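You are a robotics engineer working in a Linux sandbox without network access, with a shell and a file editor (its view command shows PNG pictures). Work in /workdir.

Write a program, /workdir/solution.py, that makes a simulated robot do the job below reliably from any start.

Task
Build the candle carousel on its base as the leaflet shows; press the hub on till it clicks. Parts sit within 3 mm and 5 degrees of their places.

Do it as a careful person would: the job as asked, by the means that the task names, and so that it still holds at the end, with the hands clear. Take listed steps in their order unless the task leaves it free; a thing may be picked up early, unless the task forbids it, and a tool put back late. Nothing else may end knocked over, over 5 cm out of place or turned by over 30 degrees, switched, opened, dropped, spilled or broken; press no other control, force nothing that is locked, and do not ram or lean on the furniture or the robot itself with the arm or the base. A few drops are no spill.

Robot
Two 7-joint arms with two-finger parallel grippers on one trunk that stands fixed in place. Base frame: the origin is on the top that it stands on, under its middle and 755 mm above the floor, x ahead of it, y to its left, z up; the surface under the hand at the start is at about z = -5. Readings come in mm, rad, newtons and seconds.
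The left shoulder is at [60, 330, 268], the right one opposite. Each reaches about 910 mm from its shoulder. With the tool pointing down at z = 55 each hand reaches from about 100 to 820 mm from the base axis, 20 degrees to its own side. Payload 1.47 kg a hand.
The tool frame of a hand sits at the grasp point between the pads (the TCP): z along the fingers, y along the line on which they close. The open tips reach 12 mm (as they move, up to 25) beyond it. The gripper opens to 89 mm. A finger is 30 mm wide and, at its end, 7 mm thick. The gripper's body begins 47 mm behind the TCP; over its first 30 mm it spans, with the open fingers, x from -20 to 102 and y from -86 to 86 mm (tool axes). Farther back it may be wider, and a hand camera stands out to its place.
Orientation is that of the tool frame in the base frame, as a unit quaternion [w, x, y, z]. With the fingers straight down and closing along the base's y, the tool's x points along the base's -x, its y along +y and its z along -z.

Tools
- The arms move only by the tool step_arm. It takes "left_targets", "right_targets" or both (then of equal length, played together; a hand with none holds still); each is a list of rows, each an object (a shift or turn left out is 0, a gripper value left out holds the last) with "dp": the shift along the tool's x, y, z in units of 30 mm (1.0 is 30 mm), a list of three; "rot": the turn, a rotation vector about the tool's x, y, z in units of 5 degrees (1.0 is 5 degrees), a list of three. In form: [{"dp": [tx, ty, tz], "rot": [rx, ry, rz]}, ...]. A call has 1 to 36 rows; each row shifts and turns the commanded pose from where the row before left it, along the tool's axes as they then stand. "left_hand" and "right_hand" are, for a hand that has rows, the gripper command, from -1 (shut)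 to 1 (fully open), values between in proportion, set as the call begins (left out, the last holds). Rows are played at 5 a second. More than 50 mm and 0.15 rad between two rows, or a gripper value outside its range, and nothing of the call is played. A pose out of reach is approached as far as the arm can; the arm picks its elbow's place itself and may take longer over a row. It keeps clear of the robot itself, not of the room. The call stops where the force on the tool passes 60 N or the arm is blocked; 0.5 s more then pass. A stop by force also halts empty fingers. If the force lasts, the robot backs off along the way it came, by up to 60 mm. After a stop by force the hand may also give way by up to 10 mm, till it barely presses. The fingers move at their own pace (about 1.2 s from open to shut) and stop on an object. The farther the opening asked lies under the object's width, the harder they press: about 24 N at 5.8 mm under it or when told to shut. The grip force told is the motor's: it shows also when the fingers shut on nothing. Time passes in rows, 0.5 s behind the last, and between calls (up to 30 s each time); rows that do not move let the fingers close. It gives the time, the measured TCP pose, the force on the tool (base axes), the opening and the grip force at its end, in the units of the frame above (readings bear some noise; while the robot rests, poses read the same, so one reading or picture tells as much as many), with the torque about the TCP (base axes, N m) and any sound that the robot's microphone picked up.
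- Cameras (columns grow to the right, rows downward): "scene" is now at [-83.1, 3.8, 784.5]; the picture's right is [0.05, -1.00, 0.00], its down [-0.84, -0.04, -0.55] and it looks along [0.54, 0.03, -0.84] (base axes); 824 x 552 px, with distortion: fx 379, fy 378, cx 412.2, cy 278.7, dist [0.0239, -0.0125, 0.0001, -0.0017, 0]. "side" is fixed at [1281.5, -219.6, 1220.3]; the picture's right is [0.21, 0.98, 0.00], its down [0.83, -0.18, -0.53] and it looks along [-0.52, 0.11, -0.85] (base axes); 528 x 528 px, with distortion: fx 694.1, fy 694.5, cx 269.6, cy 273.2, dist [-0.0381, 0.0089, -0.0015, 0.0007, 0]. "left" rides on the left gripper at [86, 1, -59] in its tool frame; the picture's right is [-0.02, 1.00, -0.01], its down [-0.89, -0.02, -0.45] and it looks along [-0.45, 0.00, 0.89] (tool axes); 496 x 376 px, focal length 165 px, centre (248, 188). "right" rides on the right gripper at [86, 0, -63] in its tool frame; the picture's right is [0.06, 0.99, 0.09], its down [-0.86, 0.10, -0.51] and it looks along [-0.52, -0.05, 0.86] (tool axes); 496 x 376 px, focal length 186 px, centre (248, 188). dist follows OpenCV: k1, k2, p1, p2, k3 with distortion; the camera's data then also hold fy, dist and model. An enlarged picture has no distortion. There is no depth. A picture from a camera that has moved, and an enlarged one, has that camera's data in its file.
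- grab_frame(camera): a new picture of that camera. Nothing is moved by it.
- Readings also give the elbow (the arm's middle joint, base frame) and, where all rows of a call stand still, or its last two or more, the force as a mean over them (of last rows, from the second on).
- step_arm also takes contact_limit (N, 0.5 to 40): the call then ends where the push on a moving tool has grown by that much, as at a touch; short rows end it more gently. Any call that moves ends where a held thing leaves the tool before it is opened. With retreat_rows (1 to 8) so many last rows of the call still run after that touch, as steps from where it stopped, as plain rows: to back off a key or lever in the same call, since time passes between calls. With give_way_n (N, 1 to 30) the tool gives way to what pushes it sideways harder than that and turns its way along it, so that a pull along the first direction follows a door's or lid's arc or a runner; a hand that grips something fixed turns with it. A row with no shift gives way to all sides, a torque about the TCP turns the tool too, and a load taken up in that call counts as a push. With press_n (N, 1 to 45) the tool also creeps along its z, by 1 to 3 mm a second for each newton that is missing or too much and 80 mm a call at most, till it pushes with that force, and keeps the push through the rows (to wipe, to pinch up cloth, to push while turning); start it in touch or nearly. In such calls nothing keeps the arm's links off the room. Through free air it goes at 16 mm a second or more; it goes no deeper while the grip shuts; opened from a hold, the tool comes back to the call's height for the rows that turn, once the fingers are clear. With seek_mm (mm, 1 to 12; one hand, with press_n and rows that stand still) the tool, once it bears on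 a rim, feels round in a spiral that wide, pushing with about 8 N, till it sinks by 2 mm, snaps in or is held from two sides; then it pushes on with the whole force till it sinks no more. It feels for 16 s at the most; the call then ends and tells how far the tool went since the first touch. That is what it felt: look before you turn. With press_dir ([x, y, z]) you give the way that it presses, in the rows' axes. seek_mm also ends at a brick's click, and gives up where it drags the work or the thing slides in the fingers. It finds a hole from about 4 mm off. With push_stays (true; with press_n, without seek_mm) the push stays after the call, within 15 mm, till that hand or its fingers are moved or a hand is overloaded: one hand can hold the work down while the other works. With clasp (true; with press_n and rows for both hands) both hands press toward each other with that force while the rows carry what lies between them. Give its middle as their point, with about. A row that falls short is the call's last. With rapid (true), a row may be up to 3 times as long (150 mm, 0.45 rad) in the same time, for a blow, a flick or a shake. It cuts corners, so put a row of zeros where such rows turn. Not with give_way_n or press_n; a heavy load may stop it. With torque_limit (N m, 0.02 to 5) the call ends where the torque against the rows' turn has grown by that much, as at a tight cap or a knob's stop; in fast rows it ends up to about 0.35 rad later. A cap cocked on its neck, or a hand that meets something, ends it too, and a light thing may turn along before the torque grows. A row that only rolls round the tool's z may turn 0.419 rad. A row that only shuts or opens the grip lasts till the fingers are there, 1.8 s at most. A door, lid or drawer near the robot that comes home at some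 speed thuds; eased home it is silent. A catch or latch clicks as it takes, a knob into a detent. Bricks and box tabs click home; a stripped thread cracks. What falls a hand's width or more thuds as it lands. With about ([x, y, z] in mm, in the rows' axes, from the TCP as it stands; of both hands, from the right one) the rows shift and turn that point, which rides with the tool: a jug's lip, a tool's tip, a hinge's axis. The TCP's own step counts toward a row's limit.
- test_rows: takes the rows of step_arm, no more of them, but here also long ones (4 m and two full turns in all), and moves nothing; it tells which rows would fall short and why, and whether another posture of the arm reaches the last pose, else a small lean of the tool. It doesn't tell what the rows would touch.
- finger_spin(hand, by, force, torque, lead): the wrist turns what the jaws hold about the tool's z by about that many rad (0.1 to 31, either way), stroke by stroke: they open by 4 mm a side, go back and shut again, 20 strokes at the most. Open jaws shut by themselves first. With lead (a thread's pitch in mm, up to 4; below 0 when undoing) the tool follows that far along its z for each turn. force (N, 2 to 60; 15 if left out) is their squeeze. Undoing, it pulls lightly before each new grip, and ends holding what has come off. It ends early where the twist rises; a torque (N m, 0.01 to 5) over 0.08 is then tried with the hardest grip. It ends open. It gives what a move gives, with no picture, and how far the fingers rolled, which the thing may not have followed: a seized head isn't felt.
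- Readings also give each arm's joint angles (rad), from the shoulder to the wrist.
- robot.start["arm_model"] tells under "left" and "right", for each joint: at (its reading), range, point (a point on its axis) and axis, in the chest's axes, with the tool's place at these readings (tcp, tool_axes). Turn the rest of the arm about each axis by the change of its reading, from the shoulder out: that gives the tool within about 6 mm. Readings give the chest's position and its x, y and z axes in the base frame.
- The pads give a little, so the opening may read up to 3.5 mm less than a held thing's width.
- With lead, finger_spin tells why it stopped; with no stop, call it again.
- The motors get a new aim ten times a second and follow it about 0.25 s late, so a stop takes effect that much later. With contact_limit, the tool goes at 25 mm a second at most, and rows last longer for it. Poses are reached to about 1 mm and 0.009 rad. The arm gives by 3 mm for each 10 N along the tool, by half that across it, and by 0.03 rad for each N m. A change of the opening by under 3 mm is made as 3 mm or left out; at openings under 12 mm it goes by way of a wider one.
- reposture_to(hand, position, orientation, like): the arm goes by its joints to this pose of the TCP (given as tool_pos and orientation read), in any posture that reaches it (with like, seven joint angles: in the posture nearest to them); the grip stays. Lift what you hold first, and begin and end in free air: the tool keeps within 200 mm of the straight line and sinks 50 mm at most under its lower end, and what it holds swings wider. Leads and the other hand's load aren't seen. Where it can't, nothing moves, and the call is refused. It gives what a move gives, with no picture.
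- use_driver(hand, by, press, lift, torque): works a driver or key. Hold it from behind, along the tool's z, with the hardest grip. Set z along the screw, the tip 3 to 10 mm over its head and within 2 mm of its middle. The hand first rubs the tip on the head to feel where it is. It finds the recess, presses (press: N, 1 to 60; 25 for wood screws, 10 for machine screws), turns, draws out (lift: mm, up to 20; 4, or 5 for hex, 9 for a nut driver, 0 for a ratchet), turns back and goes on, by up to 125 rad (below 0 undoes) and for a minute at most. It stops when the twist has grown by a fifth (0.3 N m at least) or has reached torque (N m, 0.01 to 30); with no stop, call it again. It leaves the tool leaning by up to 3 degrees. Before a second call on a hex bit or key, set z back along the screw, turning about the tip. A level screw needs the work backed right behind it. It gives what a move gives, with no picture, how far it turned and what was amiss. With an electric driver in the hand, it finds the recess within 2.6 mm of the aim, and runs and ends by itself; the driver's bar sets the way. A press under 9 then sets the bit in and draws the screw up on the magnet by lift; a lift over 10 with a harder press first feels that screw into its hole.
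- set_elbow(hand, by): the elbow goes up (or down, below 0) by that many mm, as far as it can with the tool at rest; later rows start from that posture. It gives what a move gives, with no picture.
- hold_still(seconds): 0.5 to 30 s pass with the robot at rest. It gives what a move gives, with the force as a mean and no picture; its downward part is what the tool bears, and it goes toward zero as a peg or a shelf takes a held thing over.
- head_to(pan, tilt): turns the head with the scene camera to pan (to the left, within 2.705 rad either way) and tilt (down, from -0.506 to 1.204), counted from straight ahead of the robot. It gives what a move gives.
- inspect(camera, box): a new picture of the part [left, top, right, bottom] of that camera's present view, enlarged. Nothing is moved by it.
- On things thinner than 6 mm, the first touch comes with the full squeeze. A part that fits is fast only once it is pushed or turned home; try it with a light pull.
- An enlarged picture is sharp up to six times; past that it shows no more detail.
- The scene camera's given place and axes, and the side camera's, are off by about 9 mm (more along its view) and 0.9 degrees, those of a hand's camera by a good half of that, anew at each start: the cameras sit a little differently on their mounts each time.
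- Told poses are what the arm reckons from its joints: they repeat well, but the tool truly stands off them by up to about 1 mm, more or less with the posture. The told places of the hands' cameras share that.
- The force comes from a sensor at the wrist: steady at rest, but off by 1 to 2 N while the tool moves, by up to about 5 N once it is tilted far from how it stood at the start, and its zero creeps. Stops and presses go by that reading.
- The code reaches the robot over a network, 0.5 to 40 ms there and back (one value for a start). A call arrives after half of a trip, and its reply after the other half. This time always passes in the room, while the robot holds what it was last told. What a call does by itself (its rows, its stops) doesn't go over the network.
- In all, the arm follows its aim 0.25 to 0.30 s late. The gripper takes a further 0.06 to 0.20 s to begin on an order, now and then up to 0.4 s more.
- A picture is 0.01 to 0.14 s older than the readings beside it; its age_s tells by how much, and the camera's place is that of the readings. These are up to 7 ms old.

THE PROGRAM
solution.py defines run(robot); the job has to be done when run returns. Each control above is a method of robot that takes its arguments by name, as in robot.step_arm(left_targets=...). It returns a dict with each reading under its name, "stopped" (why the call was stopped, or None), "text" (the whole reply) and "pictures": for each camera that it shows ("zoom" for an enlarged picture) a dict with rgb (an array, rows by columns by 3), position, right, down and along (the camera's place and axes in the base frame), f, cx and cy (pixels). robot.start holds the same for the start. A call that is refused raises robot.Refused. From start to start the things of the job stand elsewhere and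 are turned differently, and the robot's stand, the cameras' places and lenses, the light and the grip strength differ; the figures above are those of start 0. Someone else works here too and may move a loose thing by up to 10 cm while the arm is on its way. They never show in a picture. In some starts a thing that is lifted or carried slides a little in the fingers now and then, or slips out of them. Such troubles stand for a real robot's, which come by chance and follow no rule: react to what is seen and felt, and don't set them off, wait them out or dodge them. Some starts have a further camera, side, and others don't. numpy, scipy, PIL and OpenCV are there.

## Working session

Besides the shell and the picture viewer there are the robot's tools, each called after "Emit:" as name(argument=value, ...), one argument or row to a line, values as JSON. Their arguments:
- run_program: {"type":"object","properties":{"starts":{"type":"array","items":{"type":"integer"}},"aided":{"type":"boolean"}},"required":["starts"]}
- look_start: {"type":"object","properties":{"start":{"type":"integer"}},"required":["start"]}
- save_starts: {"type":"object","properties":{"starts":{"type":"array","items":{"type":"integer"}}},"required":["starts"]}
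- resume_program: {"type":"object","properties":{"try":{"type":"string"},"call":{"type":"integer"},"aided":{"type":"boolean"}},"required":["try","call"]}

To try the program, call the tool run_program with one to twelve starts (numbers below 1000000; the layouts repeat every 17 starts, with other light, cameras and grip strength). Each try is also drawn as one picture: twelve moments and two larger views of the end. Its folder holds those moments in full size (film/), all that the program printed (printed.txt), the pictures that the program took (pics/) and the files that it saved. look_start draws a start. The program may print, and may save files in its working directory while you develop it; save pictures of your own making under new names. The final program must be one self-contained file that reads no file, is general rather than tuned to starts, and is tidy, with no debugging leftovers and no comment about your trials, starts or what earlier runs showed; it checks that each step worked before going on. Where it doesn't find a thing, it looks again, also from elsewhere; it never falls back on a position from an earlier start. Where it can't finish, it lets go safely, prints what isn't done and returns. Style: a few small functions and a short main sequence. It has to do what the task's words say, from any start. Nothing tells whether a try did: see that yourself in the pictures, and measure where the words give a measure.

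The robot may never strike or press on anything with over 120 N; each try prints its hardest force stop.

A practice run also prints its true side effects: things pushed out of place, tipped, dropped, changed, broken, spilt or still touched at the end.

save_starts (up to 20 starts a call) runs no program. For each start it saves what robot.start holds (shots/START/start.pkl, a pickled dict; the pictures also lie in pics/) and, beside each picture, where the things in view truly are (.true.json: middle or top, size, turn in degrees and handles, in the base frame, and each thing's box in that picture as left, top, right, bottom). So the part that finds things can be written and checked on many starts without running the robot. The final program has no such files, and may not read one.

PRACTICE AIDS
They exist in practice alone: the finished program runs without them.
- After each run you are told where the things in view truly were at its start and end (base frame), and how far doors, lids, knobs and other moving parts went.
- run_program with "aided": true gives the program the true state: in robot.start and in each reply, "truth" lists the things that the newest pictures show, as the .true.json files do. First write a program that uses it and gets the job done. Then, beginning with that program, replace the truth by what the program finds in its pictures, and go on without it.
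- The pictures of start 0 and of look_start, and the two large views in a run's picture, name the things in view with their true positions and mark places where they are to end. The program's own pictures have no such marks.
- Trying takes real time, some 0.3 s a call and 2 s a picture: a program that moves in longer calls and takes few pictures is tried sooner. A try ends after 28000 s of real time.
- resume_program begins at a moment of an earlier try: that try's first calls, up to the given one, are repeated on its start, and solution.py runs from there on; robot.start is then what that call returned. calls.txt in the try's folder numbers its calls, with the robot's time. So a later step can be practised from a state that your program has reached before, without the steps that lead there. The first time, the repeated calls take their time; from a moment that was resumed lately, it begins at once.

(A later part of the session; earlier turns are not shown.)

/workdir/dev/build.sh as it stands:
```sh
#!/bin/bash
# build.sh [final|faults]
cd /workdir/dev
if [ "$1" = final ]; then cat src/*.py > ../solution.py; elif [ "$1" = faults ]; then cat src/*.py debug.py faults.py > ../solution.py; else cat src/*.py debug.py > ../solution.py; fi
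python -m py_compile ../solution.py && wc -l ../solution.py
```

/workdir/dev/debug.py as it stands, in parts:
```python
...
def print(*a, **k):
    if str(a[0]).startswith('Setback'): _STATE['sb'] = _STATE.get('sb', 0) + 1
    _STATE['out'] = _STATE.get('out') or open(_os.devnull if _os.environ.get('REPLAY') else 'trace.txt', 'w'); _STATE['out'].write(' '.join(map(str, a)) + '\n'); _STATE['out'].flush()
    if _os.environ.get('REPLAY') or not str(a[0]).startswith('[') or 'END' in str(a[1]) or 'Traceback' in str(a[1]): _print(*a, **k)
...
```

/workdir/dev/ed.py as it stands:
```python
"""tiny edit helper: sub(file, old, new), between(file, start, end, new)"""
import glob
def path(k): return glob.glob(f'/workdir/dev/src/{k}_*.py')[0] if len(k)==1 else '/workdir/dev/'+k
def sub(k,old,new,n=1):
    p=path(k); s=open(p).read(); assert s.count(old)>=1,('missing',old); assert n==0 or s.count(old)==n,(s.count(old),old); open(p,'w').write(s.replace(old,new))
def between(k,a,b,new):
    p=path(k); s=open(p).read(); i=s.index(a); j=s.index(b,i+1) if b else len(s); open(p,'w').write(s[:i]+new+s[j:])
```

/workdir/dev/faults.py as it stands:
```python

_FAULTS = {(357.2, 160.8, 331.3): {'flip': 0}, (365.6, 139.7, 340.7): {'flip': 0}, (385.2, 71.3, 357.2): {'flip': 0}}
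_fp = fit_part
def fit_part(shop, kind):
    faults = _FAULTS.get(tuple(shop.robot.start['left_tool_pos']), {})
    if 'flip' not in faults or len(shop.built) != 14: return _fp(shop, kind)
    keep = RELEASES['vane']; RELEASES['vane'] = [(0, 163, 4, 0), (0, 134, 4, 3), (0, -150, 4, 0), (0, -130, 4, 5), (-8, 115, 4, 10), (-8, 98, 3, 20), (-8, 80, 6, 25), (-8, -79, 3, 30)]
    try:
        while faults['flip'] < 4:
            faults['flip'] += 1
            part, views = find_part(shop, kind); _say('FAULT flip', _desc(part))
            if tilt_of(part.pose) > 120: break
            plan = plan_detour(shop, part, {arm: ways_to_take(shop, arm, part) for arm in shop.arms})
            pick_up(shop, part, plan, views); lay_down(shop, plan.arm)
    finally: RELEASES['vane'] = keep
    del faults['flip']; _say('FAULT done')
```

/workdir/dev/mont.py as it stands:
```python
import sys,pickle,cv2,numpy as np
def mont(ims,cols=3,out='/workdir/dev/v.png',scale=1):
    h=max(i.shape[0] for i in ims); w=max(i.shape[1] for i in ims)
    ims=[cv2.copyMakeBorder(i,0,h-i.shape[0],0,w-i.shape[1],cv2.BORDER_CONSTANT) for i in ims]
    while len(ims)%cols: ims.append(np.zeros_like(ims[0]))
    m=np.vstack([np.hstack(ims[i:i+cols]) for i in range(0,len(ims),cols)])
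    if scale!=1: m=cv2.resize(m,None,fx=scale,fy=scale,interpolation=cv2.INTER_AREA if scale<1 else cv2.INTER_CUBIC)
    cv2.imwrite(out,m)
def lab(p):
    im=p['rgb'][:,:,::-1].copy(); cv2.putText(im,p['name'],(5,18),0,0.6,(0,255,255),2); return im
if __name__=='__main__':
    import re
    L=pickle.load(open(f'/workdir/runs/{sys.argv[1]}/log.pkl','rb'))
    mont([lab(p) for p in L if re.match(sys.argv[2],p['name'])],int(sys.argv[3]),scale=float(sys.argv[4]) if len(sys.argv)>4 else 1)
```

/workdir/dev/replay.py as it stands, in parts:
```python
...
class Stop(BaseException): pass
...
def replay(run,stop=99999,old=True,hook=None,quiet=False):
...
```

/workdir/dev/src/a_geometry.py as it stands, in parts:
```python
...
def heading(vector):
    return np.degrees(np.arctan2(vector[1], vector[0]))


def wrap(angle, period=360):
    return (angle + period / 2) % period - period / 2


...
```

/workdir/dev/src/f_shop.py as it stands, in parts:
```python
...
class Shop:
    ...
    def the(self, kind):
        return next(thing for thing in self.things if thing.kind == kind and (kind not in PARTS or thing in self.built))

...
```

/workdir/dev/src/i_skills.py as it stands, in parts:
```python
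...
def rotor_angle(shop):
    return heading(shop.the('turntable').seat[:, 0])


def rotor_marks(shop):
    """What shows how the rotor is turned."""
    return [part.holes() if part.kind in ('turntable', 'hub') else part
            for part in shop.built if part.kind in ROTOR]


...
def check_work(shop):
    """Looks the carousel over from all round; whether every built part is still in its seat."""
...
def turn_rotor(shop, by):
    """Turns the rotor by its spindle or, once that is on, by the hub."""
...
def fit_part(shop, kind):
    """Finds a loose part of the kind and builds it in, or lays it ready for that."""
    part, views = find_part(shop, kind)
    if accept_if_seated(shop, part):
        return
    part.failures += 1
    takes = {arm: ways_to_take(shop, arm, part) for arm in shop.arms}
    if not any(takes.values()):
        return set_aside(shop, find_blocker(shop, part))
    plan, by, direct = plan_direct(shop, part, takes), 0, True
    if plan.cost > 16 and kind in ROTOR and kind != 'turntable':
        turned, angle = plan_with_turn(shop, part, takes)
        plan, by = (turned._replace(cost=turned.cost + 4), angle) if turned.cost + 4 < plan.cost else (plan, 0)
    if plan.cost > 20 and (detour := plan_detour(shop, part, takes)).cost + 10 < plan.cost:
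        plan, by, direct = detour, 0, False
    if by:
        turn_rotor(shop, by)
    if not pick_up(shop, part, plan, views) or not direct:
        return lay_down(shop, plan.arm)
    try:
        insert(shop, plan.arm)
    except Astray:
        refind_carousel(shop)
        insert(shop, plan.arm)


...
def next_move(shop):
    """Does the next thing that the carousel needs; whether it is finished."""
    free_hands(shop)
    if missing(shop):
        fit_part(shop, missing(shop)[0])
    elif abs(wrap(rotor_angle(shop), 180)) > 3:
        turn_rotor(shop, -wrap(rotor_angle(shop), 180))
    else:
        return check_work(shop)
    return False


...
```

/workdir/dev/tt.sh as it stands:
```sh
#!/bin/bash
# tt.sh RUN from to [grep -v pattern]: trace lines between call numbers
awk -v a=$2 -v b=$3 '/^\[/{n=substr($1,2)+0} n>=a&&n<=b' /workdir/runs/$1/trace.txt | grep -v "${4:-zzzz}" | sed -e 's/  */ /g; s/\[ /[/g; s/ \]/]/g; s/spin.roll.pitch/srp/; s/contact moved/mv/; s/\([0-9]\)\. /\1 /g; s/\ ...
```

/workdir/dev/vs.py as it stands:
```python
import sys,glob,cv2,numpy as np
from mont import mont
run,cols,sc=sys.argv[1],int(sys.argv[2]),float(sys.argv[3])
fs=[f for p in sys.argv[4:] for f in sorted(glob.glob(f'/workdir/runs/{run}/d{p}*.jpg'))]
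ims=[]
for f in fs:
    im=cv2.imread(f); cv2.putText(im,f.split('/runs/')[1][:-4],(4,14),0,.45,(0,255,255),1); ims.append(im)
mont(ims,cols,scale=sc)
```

View /workdir/dev/v.png

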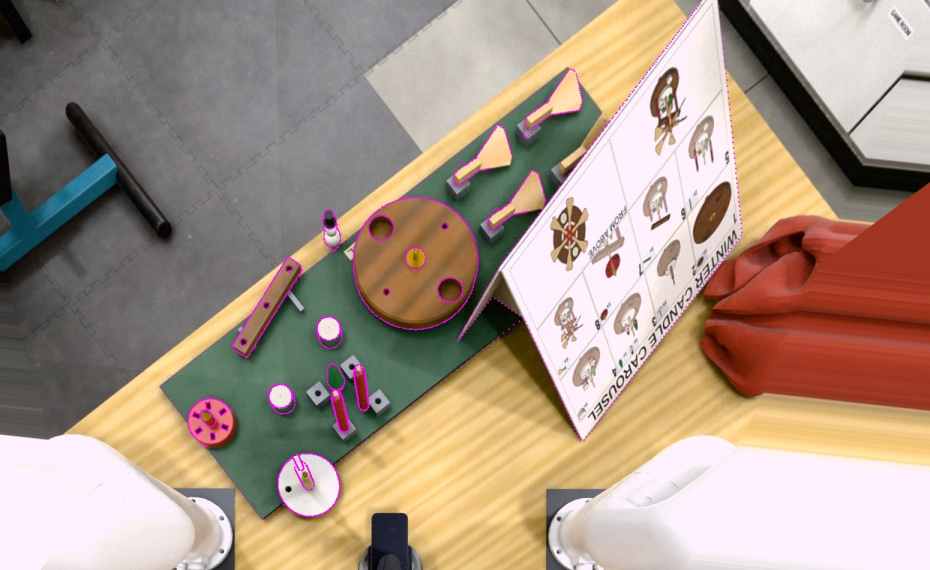

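```bash
cd /workdir/dev && ./tt.sh 043_start287 330 420 | head -12; python vs.py 043_start287 1 1.3 '0310_*' '0317_*'
```

```text
[335] study tealight [343.6 -11.6 21.4] ypr[-0.1 -0.1 -0] s0.72 -> tealight [344.1 -12.5 21.8] ypr[112.7 1.7 0] s0.76 1.8s
[335] plan none {'right': 7, 'left': 8}
[335] detour 8.9 right [0 0 17.5] lean15 12.6s
[345] held tealight [344.1 -12.1 21.7] ypr[112.9 0.9 -0.6] s0.76 gap 37.6 off [-0.1 -0.1 -0.1] q [0.81 0.32 -0.01 2.16 0.1 0.9 0.33]
[349] in hand s0.85 [0.91] mv [-0.27 -0.27 0.57] rot [1 -1.7 -1.2] lean 14 q [0.8 0.2 -0 2.13 0.09 1.05 0.34]
[353] in hand s0.83 [0.9] mv [-0.14 -0.26 0.53] rot [-1.2 0.5 0.9] lean 13 q [1.07 0.53 0.02 1.65 0.21 1.1 1]
[367] anyhow tealight [279.6 190.6 22.3] ypr[84.5 1.4 0] s0.68
[367] study tealight [279.5 192 21.1] ypr[90 0.1 -0.2] s0.76 -> tealight [279.5 190.6 22.3] ypr[83.7 1.4 0] s0.68 5.4s
[367] plan none {'right': 7, 'left': 8}
[367] detour 8.3 left [0 0 17.5] lean14 5.4s
[375] held tealight [279.7 190.8 22.3] ypr[83.6 1.3 0] s0.68 gap 37.6 off [0.3 0.2 -0] q [0.55 -0.13 0.02 2.75 0 0.77 -0.08]
[379] in hand s0.78 [0.83] mv [-0.41 -0.36 0.29] rot [0.3 -1.4 0.3] lean 15 q [0.54 -0.31 0.02 2.7 0.01 1 -0.08]
```

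View /workdir/dev/v.png

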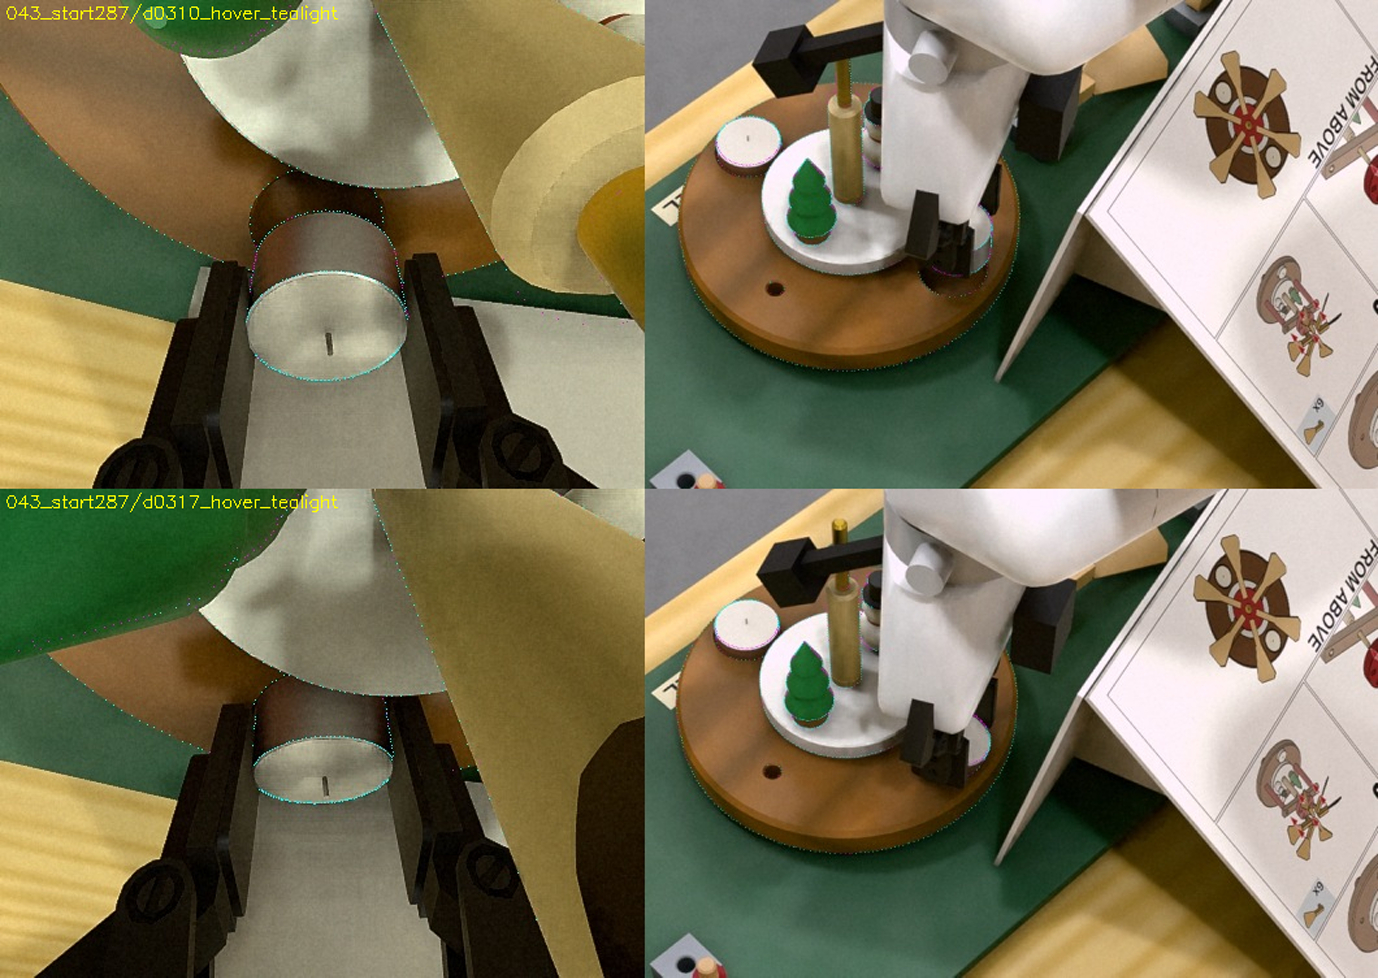

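```bash
cd /workdir/dev && cat > t58.py <<'EOF'
import sys
from replay import *
def hook(G):
    pd=G['plan_direct']
    def plan_direct(shop,part,takes):
        r=pd(shop,part,takes)
        if not r.arm:
            G['plan_direct']=pd
            p,by=G['plan_with_turn'](shop,part,takes); print('turn',p.cost,by)
            raise Stop('done')
        return r
    G['plan_direct']=plan_direct
replay('043_start287',hook=hook,quiet=True)
EOF
time python t58.py
```

```text
turn inf 40
STOP done
real	2m17.936s
user	3m11.272s
sys	0m1.041s
```

```bash
cd /workdir/dev && awk 'length>120' src/*.py; ./build.sh; df -h /workdir | tail -1
```

```text
2238 ../solution.py
/dev/vda        252G   20G   62G  24% /
```

Emit:
run_program(
  starts=[66,339,340,341,342,343,344,345],
)

```text
start 66: the program ran to its end; ended at 1321 s after 884 calls; force stops 0; side effects: none; picture: runs/044_start66/film.png
truly, at the start (base frame, mm): carousel base middle [536.0, -33.0, 35.0], turned 142.0 degrees; carousel turntable middle [130.0, 127.0, 76.0], turned 103.0 degrees; carousel fir middle [304.0, 88.0, 48.0], turned -109.0 degrees; carousel snowman middle [545.0, 96.0, 31.0], turned 21.0 degrees; tealight middle [389.0, 100.0, 22.0], turned -145.0 degrees; carousel post middle [269.0, 44.0, 73.0], turned -30.0 degrees; tealight middle [280.0, 178.0, 22.0], turned -87.0 degrees; carousel post middle [232.0, 76.0, 77.0], turned 128.0 degrees; carousel beam middle [428.0, 202.0, 24.0], turned -32.0 degrees; carousel vane middle [658.0, -147.0, 28.0], turned -52.0 degrees; carousel vane middle [587.0, -202.0, 28.0], turned -52.0 degrees; carousel vane middle [516.0, -257.0, 28.0], turned -52.0 degrees; carousel vane middle [747.0, -262.0, 28.0], turned -52.0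 degrees; carousel vane middle [676.0, -317.0, 28.0], turned -52.0 degrees; carousel vane middle [605.0, -372.0, 28.0], turned -52.0 degrees; vane hub middle [242.0, 294.0, 36.0], turned -172.0 degrees
truly, at the end (base frame, mm): carousel base middle [536.0, -33.0, 35.0], turned 142.0 degrees; carousel turntable middle [536.0, -33.0, 111.0], turned -38.0 degrees; carousel fir middle [509.0, -12.0, 81.0], turned 40.0 degrees; carousel snowman middle [563.0, -54.0, 76.0], turned -105.0 degrees; tealight middle [490.0, -90.0, 39.0], turned 167.0 degrees; carousel post middle [481.0, 11.0, 91.0], turned -25.0 degrees; tealight middle [582.0, 25.0, 39.0], turned -137.0 degrees; carousel post middle [590.0, -76.0, 91.0], turned -58.0 degrees; carousel beam middle [536.0, -33.0, 147.0], turned -38.0 degrees; carousel vane middle [480.0, 12.0, 181.0], turned 141.0 degrees; carousel vane middle [592.0, -78.0, 181.0], turned -39.0 degrees; carousel vane middle [603.0, -7.0, 181.0], turned 21.0 degrees; carousel vane middle [469.0, -59.0, 181.0], turned -159.0 degrees; carousel vane middle [547.0, 38.0, 181.0], turned 81.0 degrees; carousel vane middle [525.0, -104.0, 181.0], turned -99.0 degrees; vane hub middle [536.0, -33.0, 188.0], turned 141.0 degrees
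The carousel is built.
[884] END setbacks 0 real 1763s cpu 353s sim 1321.1

start 339: the program ran to its end; ended at 1186 s after 859 calls; force stops 0; side effects: none; picture: runs/044_start339/film.png
truly, at the start (base frame, mm): carousel base middle [569.0, -32.0, 32.0], turned 93.0 degrees; carousel turntable middle [442.0, 321.0, 76.0], turned 40.0 degrees; carousel fir middle [512.0, 133.0, 49.0], turned 100.0 degrees; carousel snowman middle [444.0, 227.0, 20.0], turned 78.0 degrees; tealight middle [575.0, 173.0, 18.0], turned -65.0 degrees; carousel post middle [443.0, 121.0, 73.0], turned 100.0 degrees; tealight middle [558.0, 268.0, 18.0], turned -63.0 degrees; carousel post middle [430.0, 190.0, 73.0], turned 103.0 degrees; carousel beam middle [644.0, 200.0, 21.0], turned -77.0 degrees; carousel vane middle [755.0, -182.0, 10.0], turned -124.0 degrees; carousel vane middle [616.0, -221.0, 25.0], turned -80.0 degrees; carousel vane middle [527.0, -237.0, 25.0], turned -80.0 degrees; carousel vane middle [748.0, -336.0, 13.0], turned -146.0 degrees; carousel vane middle [641.0, -364.0, 25.0], turned -80.0 degrees; carousel vane middle [506.0, -423.0, 10.0], turned -65.0 degrees; vane hub middle [607.0, 339.0, 33.0], turned 63.0 degrees
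truly, at the end (base frame, mm): carousel base middle [569.0, -32.0, 32.0], turned 93.0 degrees; carousel turntable middle [569.0, -32.0, 108.0], turned 91.0 degrees; carousel fir middle [570.0, -66.0, 77.0], turned 41.0 degrees; carousel snowman middle [568.0, 2.0, 72.0], turned 27.0 degrees; tealight middle [495.0, -35.0, 36.0], turned 134.0 degrees; carousel post middle [566.0, 38.0, 88.0], turned 121.0 degrees; tealight middle [643.0, -29.0, 36.0], turned -88.0 degrees; carousel post middle [572.0, -101.0, 88.0], turned -56.0 degrees; carousel beam middle [570.0, -32.0, 144.0], turned -87.0 degrees; carousel vane middle [508.0, -71.0, 178.0], turned -147.0 degrees; carousel vane middle [572.0, -104.0, 178.0], turned -87.0 degrees; carousel vane middle [505.0, 1.0, 178.0], turned 153.0 degrees; carousel vane middle [629.0, 7.0, 178.0], turned 33.0 degrees; carousel vane middle [566.0, 40.0, 178.0], turned 93.0 degrees; carousel vane middle [633.0, -65.0, 177.0], turned -27.0 degrees; vane hub middle [569.0, -32.0, 185.0], turned -147.0 degrees
Setback: the vane cannot be put there as it is held.
The carousel is built.
[859] END setbacks 1 real 1474s cpu 207s sim 1186.4

start 340: the program ran to its end; ended at 1117 s after 794 calls; force stops 0; side effects: none; picture: runs/044_start340/film.png
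truly, at the start (base frame, mm): carousel base middle [454.0, -78.0, 31.0], turned -59.0 degrees; carousel turntable middle [232.0, 214.0, 75.0], turned -160.0 degrees; carousel fir middle [386.0, 57.0, 48.0], turned 120.0 degrees; carousel snowman middle [351.0, 118.0, 43.0], turned 120.0 degrees; tealight middle [427.0, 168.0, 18.0], turned -51.0 degrees; carousel post middle [325.0, 22.0, 73.0], turned 120.0 degrees; tealight middle [374.0, 235.0, 18.0], turned 17.0 degrees; carousel post middle [290.0, 83.0, 73.0], turned 120.0 degrees; carousel beam middle [486.0, 179.0, 20.0], turned -60.0 degrees; carousel vane middle [683.0, -195.0, 25.0], turned -60.0 degrees; carousel vane middle [605.0, -240.0, 25.0], turned -60.0 degrees; carousel vane middle [493.0, -273.0, 16.0], turned -13.0 degrees; carousel vane middle [785.0, -271.0, 12.0], turned 135.0 degrees; carousel vane middle [678.0, -365.0, 25.0], turned -60.0 degrees; carousel vane middle [600.0, -411.0, 25.0], turned -60.0 degrees; vane hub middle [400.0, 341.0, 32.0], turned -91.0 degrees
truly, at the end (base frame, mm): carousel base middle [455.0, -78.0, 31.0], turned -59.0 degrees; carousel turntable middle [455.0, -78.0, 107.0], turned 120.0 degrees; carousel fir middle [472.0, -108.0, 77.0], turned 93.0 degrees; carousel snowman middle [438.0, -49.0, 72.0], turned -120.0 degrees; tealight middle [518.0, -41.0, 36.0], turned -45.0 degrees; carousel post middle [419.0, -18.0, 87.0], turned 75.0 degrees; tealight middle [391.0, -117.0, 36.0], turned -124.0 degrees; carousel post middle [491.0, -138.0, 87.0], turned 3.0 degrees; carousel beam middle [455.0, -78.0, 143.0], turned -59.0 degrees; carousel vane middle [493.0, -139.0, 177.0], turned -58.0 degrees; carousel vane middle [417.0, -17.0, 177.0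], turned 122.0 degrees; carousel vane middle [421.0, -141.0, 177.0], turned -118.0 degrees; carousel vane middle [527.0, -75.0, 177.0], turned 2.0 degrees; carousel vane middle [489.0, -14.0, 177.0], turned 62.0 degrees; carousel vane middle [383.0, -80.0, 177.0], turned -178.0 degrees; vane hub middle [455.0, -78.0, 185.0], turned 62.0 degrees
The carousel is built.
[794] END setbacks 0 real 1512s cpu 226s sim 1117.2

start 341: the program ran to its end; ended at 1168 s after 812 calls; force stops 0; side effects: none; picture: runs/044_start341/film.png
truly, at the start (base frame, mm): carousel base middle [513.0, -173.0, 36.0], turned 81.0 degrees; carousel turntable middle [522.0, 174.0, 80.0], turned -180.0 degrees; carousel fir middle [542.0, -24.0, 48.0], turned 101.0 degrees; carousel snowman middle [502.0, 51.0, 43.0], turned -129.0 degrees; tealight middle [602.0, -1.0, 22.0], turned 107.0 degrees; carousel post middle [451.0, 10.0, 77.0], turned -43.0 degrees; tealight middle [618.0, 109.0, 22.0], turned -147.0 degrees; carousel post middle [461.0, 79.0, 77.0], turned 82.0 degrees; carousel beam middle [668.0, 40.0, 25.0], turned -101.0 degrees; carousel vane middle [595.0, -383.0, 29.0], turned -98.0 degrees; carousel vane middle [506.0, -370.0, 29.0], turned -98.0 degrees; carousel vane middle [417.0, -356.0, 29.0], turned -98.0 degrees; carousel vane middle [574.0, -526.0, 29.0], turned -98.0 degrees; carousel vane middle [485.0, -513.0, 29.0], turned -98.0 degrees; carousel vane middle [396.0, -500.0, 29.0], turned -98.0 degrees; vane hub middle [702.0, 238.0, 37.0], turned 161.0 degrees
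truly, at the end (base frame, mm): carousel base middle [513.0, -173.0, 36.0], turned 81.0 degrees; carousel turntable middle [514.0, -173.0, 112.0], turned 83.0 degrees; carousel fir middle [509.0, -207.0, 81.0], turned -122.0 degrees; carousel snowman middle [518.0, -139.0, 76.0], turned -28.0 degrees; tealight middle [440.0, -162.0, 40.0], turned -65.0 degrees; carousel post middle [524.0, -104.0, 92.0], turned 146.0 degrees; tealight middle [586.0, -184.0, 40.0], turned 34.0 degrees; carousel post middle [502.0, -242.0, 92.0], turned 158.0 degrees; carousel beam middle [513.0, -173.0, 148.0], turned -99.0 degrees; carousel vane middle [571.0, -216.0, 181.0], turned -37.0 degrees; carousel vane middle [522.0, -101.0, 181.0], turned 83.0 degrees; carousel vane middle [505.0, -244.0, 181.0], turned -97.0 degrees; carousel vane middle [580.0, -144.0, 181.0], turned 23.0 degrees; carousel vane middle [456.0, -129.0, 181.0], turned 143.0 degrees; carousel vane middle [447.0, -201.0, 181.0], turned -157.0 degrees; vane hub middle [514.0, -173.0, 189.0], turned -157.0 degrees
The carousel is built.
[812] END setbacks 0 real 1483s cpu 202s sim 1168.3

start 342: the program ran to its end; ended at 1086 s after 756 calls; force stops 0; side effects: none; picture: runs/044_start342/film.png
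truly, at the start (base frame, mm): carousel base middle [502.0, -71.0, 33.0], turned -168.0 degrees; carousel turntable middle [435.0, 336.0, 77.0], turned -69.0 degrees; carousel fir middle [704.0, -76.0, 45.0], turned -145.0 degrees; carousel snowman middle [671.0, 32.0, 40.0], turned 131.0 degrees; tealight middle [570.0, 168.0, 19.0], turned 177.0 degrees; carousel post middle [422.0, 71.0, 74.0], turned 82.0 degrees; tealight middle [396.0, 182.0, 19.0], turned -98.0 degrees; carousel post middle [408.0, 140.0, 74.0], turned 28.0 degrees; carousel beam middle [611.0, 187.0, 22.0], turned 116.0 degrees; carousel vane middle [727.0, -214.0, 17.0], turned 128.0 degrees; carousel vane middle [606.0, -265.0, 26.0], turned -78.0 degrees; carousel vane middle [465.0, -313.0, 10.0], turned -78.0 degrees; carousel vane middle [724.0, -388.0, 26.0], turned -78.0 degrees; carousel vane middle [636.0, -407.0, 26.0], turned -78.0 degrees; carousel vane middle [548.0, -426.0, 26.0], turned -78.0 degrees; vane hub middle [584.0, 354.0, 34.0], turned -178.0 degrees
truly, at the end (base frame, mm): carousel base middle [504.0, -71.0, 33.0], turned -169.0 degrees; carousel turntable middle [505.0, -71.0, 109.0], turned -169.0 degrees; carousel fir middle [538.0, -64.0, 78.0], turned -29.0 degrees; carousel snowman middle [471.0, -77.0, 73.0], turned 119.0 degrees; tealight middle [519.0, -144.0, 37.0], turned 84.0 degrees; carousel post middle [436.0, -85.0, 89.0], turned 48.0 degrees; tealight middle [489.0, 1.0, 37.0], turned -73.0 degrees; carousel post middle [573.0, -58.0, 89.0], turned -5.0 degrees; carousel beam middle [504.0, -71.0, 145.0], turned -169.0 degrees; carousel vane middle [459.0, -16.0, 179.0], turned 129.0 degrees; carousel vane middle [550.0, -127.0, 179.0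], turned -51.0 degrees; carousel vane middle [576.0, -59.0, 179.0], turned 9.0 degrees; carousel vane middle [530.0, -4.0, 179.0], turned 69.0 degrees; carousel vane middle [480.0, -139.0, 179.0], turned -111.0 degrees; carousel vane middle [434.0, -83.0, 179.0], turned -171.0 degrees; vane hub middle [505.0, -71.0, 186.0], turned -51.0 degrees
The carousel is built.
[756] END setbacks 0 real 1406s cpu 192s sim 1086.2

start 343: the program ran to its end; ended at 1529 s after 1053 calls; force stops 0; side effects: none; picture: runs/044_start343/film.png
truly, at the start (base frame, mm): carousel base middle [463.0, -73.0, 27.0], turned 131.0 degrees; carousel turntable middle [205.0, 141.0, 71.0], turned -133.0 degrees; carousel fir middle [338.0, 44.0, 44.0], turned -160.0 degrees; carousel snowman middle [361.0, 96.0, 15.0], turned 85.0 degrees; tealight middle [367.0, 127.0, 14.0], turned 177.0 degrees; carousel post middle [276.0, -28.0, 65.0], turned 109.0 degrees; tealight middle [331.0, 169.0, 14.0], turned -50.0 degrees; carousel post middle [231.0, 77.0, 65.0], turned 32.0 degrees; carousel beam middle [431.0, 184.0, 16.0], turned -59.0 degrees; carousel vane middle [673.0, -154.0, 20.0], turned -50.0 degrees; carousel vane middle [604.0, -211.0, 20.0], turned -50.0 degrees; carousel vane middle [535.0, -269.0, 20.0], turned -50.0 degrees; carousel vane middle [766.0, -265.0, 20.0], turned -50.0 degrees; carousel vane middle [697.0, -323.0, 20.0], turned -50.0 degrees; carousel vane middle [628.0, -380.0, 20.0], turned -50.0 degrees; vane hub middle [309.0, 338.0, 28.0], turned 119.0 degrees
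truly, at the end (base frame, mm): carousel base middle [464.0, -73.0, 27.0], turned 132.0 degrees; carousel turntable middle [465.0, -73.0, 103.0], turned 131.0 degrees; carousel fir middle [487.0, -98.0, 73.0], turned 172.0 degrees; carousel snowman middle [442.0, -47.0, 68.0], turned 11.0 degrees; tealight middle [409.0, -122.0, 31.0], turned 67.0 degrees; carousel post middle [418.0, -20.0, 83.0], turned -81.0 degrees; tealight middle [520.0, -24.0, 31.0], turned 23.0 degrees; carousel post middle [511.0, -126.0, 83.0], turned 178.0 degrees; carousel beam middle [465.0, -73.0, 139.0], turned -48.0 degrees; carousel vane middle [512.0, -127.0, 173.0], turned -49.0 degrees; carousel vane middle [417.0, -19.0, 173.0], turned 131.0 degrees; carousel vane middle [488.0, -4.0, 173.0], turned 72.0 degrees; carousel vane middle [442.0, -141.0, 173.0], turned -109.0 degrees; carousel vane middle [535.0, -58.0, 173.0], turned 11.0 degrees; carousel vane middle [394.0, -87.0, 173.0], turned -169.0 degrees; vane hub middle [465.0, -73.0, 180.0], turned -49.0 degrees
Setback: stopped (right hand): the held thing left the tool; the commanded pose is now the measured one.
Setback: the vane has slipped out of the fingers.
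Setback: stopped (right hand): the held thing left the tool; the commanded pose is now the measured one.
Setback: the vane has slipped out of the fingers.
Setback: the fingers did not get the vane.
The carousel is built.
[1053] END setbacks 5 real 1835s cpu 273s sim 1529.2

start 344: the program ran to its end; ended at 1320 s after 888 calls; force stops 0; side effects: none; picture: runs/044_start344/film.png
truly, at the start (base frame, mm): carousel base middle [515.0, -101.0, 35.0], turned 88.0 degrees; carousel turntable middle [351.0, 273.0, 79.0], turned -148.0 degrees; carousel fir middle [436.0, 49.0, 48.0], turned 8.0 degrees; carousel snowman middle [525.0, 95.0, 23.0], turned 121.0 degrees; tealight middle [675.0, -32.0, 18.0], turned 132.0 degrees; carousel post middle [395.0, 61.0, 77.0], turned 58.0 degrees; tealight middle [439.0, 214.0, 22.0], turned 3.0 degrees; carousel post middle [382.0, 130.0, 77.0], turned 100.0 degrees; carousel beam middle [600.0, 154.0, 24.0], turned 100.0 degrees; carousel vane middle [705.0, -206.0, 13.0], turned 99.0 degrees; carousel vane middle [569.0, -281.0, 28.0], turned -80.0 degrees; carousel vane middle [480.0, -297.0, 28.0], turned -80.0 degrees; carousel vane middle [704.0, -419.0, 16.0], turned 154.0 degrees; carousel vane middle [595.0, -423.0, 28.0], turned -80.0 degrees; carousel vane middle [506.0, -440.0, 28.0], turned -80.0 degrees; vane hub middle [512.0, 331.0, 36.0], turned 123.0 degrees
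truly, at the end (base frame, mm): carousel base middle [516.0, -100.0, 35.0], turned 90.0 degrees; carousel turntable middle [516.0, -100.0, 111.0], turned 91.0 degrees; carousel fir middle [517.0, -134.0, 81.0], turned -62.0 degrees; carousel snowman middle [516.0, -66.0, 76.0], turned -89.0 degrees; tealight middle [589.0, -101.0, 39.0], turned -99.0 degrees; carousel post middle [516.0, -30.0, 91.0], turned -92.0 degrees; tealight middle [442.0, -99.0, 39.0], turned -157.0 degrees; carousel post middle [515.0, -170.0, 91.0], turned 102.0 degrees; carousel beam middle [516.0, -100.0, 147.0], turned 90.0 degrees; carousel vane middle [577.0, -62.0, 181.0], turned 32.0 degrees; carousel vane middle [518.0, -172.0, 181.0], turned -88.0 degrees; carousel vane middle [453.0, -66.0, 181.0], turned 152.0 degrees; carousel vane middle [455.0, -137.0, 181.0], turned -148.0 degrees; carousel vane middle [514.0, -28.0, 181.0], turned 92.0 degrees; carousel vane middle [579.0, -134.0, 181.0], turned -28.0 degrees; vane hub middle [516.0, -100.0, 188.0], turned -88.0 degrees
The carousel is built.
[888] END setbacks 0 real 1750s cpu 348s sim 1319.9

start 345: the program ran to its end; ended at 1084 s after 771 calls; force stops 0; side effects: none; picture: runs/044_start345/film.png
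truly, at the start (base frame, mm): carousel base middle [516.0, -74.0, 32.0], turned -92.0 degrees; carousel turntable middle [501.0, 325.0, 76.0], turned 129.0 degrees; carousel fir middle [643.0, -148.0, 44.0], turned -161.0 degrees; carousel snowman middle [664.0, -53.0, 39.0], turned 133.0 degrees; tealight middle [579.0, 141.0, 18.0], turned 160.0 degrees; carousel post middle [423.0, 68.0, 70.0], turned -126.0 degrees; tealight middle [616.0, 264.0, 18.0], turned 81.0 degrees; carousel post middle [438.0, 161.0, 73.0], turned -83.0 degrees; carousel beam middle [662.0, 136.0, 18.0], turned 59.0 degrees; carousel vane middle [630.0, -279.0, 25.0], turned -91.0 degrees; carousel vane middle [540.0, -277.0, 25.0], turned -91.0 degrees; carousel vane middle [450.0, -276.0, 25.0], turned -91.0 degrees; carousel vane middle [627.0, -424.0, 25.0], turned -91.0 degrees; carousel vane middle [537.0, -422.0, 25.0], turned -91.0 degrees; carousel vane middle [447.0, -421.0, 25.0], turned -91.0 degrees; vane hub middle [677.0, 333.0, 33.0], turned -73.0 degrees
truly, at the end (base frame, mm): carousel base middle [517.0, -75.0, 32.0], turned -92.0 degrees; carousel turntable middle [517.0, -75.0, 108.0], turned 87.0 degrees; carousel fir middle [516.0, -109.0, 77.0], turned -157.0 degrees; carousel snowman middle [519.0, -41.0, 72.0], turned 73.0 degrees; tealight middle [443.0, -72.0, 36.0], turned -42.0 degrees; carousel post middle [519.0, -5.0, 88.0], turned 137.0 degrees; tealight middle [591.0, -78.0, 36.0], turned 22.0 degrees; carousel post middle [514.0, -145.0, 88.0], turned -22.0 degrees; carousel beam middle [517.0, -75.0, 144.0], turned -92.0 degrees; carousel vane middle [578.0, -113.0, 177.0], turned -32.0 degrees; carousel vane middle [515.0, -147.0, 177.0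], turned -92.0 degrees; carousel vane middle [519.0, -3.0, 177.0], turned 88.0 degrees; carousel vane middle [453.0, -108.0, 177.0], turned -152.0 degrees; carousel vane middle [456.0, -36.0, 177.0], turned 148.0 degrees; carousel vane middle [580.0, -41.0, 177.0], turned 28.0 degrees; vane hub middle [517.0, -75.0, 185.0], turned -92.0 degrees
The turntable has slid in the fingers.
The carousel is built.
[771] END setbacks 0 real 1400s cpu 195s sim 1084.1
```

```bash
cd /workdir/dev; grep -n -B7 -A1 "held thing left" ../runs/044_start343/trace.txt | sed -e 's/  */ /g' | cut -c1-200 | head -40; grep -h "turned rotor" ../runs/04[0-4]_*/trace.txt | awk '{print $4, $6}' | tr '\n' ';'
```

```text
125-[685] down 4 stop [ 0.23 -0.12 0.36] F [ 0.1 -0.1 1.7]
126-[688] in hand s0.61 [0.54, 0.39] contact moved [-0.16 0.08 0.32] rot [-0.7 -0. 0.3] lean 1 q [ 0.54 0.09 -0.07 2.02 0.02 1.02 -1.83]
127-[694] confirm vane True [0.7, 0.69]
128-[704] study vane [ 715.3 -328.8 13. ] ypr[-51. 0.9 179.3] s0.81 -> vane [ 697.8 -323.5 19.8] ypr[-50.4 3.2 1.3] s0.91 3.5s
129-[704] plan 7.1 right at[20. 0. 6.] spin/roll/pitch[-0. 0. -0.] early0.0 lean3 0.2s
130-[712] held vane [ 697.7 -323.3 19.9] ypr[-50.5 3.4 1.2] s0.91 gap 12.0 off [ 0.3 -0.1 0.3] q [ 0.41 0.82 -0.52 1.49 0.52 1. -2.54]
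131-[716] in hand s0.86 [0.75] contact moved [ 0.31 0.06 -0.08] rot [ 1.1 -0.6 0.5] lean 4 q [ 0.43 0.73 -0.56 1.45 0.48 1.11 -2.51]
132:[718] ! reposture_to heard: thud | stopped (right hand): the held thing left the tool; the commanded pose is now the measured one
133:Setback: stopped (right hand): the held thing left the tool; the commanded pose is now the measured one.
134-Setback: the vane has slipped out of the fingers.
--
158-[855] in hand s0.85 [0.74] contact moved [-1.86 -0.33 1.37] rot [-2.2 -0.6 -2.3] lean 32 q [ 0.92 -0.17 -0.01 2.64 -0.49 1.09 -0.62]
159-[863] in hand s0.95 [0.87] contact moved [ 0.46 0.56 -0.15] rot [0.9 0.1 1. ] lean 60 q [-0.21 0.11 0. 2.59 0.81 1.33 -2.63]
160-[879] study vane [252.3 205.6 24.6] ypr[ 160.1 -10.3 -106.1] s0.86 -> vane [252.6 208.5 16.1] ypr[161.9 -7.3 -76. ] s0.89 2.7s
161-[879] plan none {'right': 24, 'left': 18}
162-[879] detour 11.1 right [21. 0. 6.] lean7 4.0s
163-[892] held vane [253.5 209. 16.6] ypr[161.7 -7.3 -76.2] s0.89 gap 13.2 off [0.9 1.2 3.6] q [ 1.12 0.58 0.03 1.82 0.16 0.74 -1.8 ]
164-[896] in hand s0.83 [0.84] contact moved [ 0.99 -0.83 -1.23] rot [ 2.1 0.4 -0.7] lean 7 q [ 1.1 0.48 0.04 1.79 0.14 0.87 -1.78]
165:[899] ! reposture_to stopped (right hand): the held thing left the tool; the commanded pose is now the measured one
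166:Setback: stopped (right hand): the held thing left the tool; the commanded pose is now the measured one.
167-Setback: the vane has slipped out of the fingers.
6 179.6;-80 97.5;83 -179.9;4 179.8;5 179.9;6 179.8;-3 -0.4;-80 96.3;84 -179.8;-4 -0.2;3 179.8;7 -179.6;-8 -0.2;4 179.8;
```

```bash
cd /workdir/dev && python - <<'EOF'
from ed import *
sub('i','''def rotor_marks(shop):''','''def rotor_skew(shop):
    """How far the figures and the vanes are out of line with the posts. The vanes, being farther out, count double."""
    return wrap(rotor_angle(shop), 180) + wrap(heading(shop.the('hub').seat[:, 0]), 60) * 2 / 3


def rotor_marks(shop):''')
sub('i','''    elif abs(wrap(rotor_angle(shop), 180)) > 3:
        turn_rotor(shop, -wrap(rotor_angle(shop), 180))
    else:
        return check_work(shop)
    return False''','''    elif check_work(shop):
        if abs(rotor_skew(shop)) < 1.5:
            return True
        turn_rotor(shop, -rotor_skew(shop))
    return False''')
EOF
awk 'length>120' src/*.py; ./build.sh
```

```text
2243 ../solution.py
```

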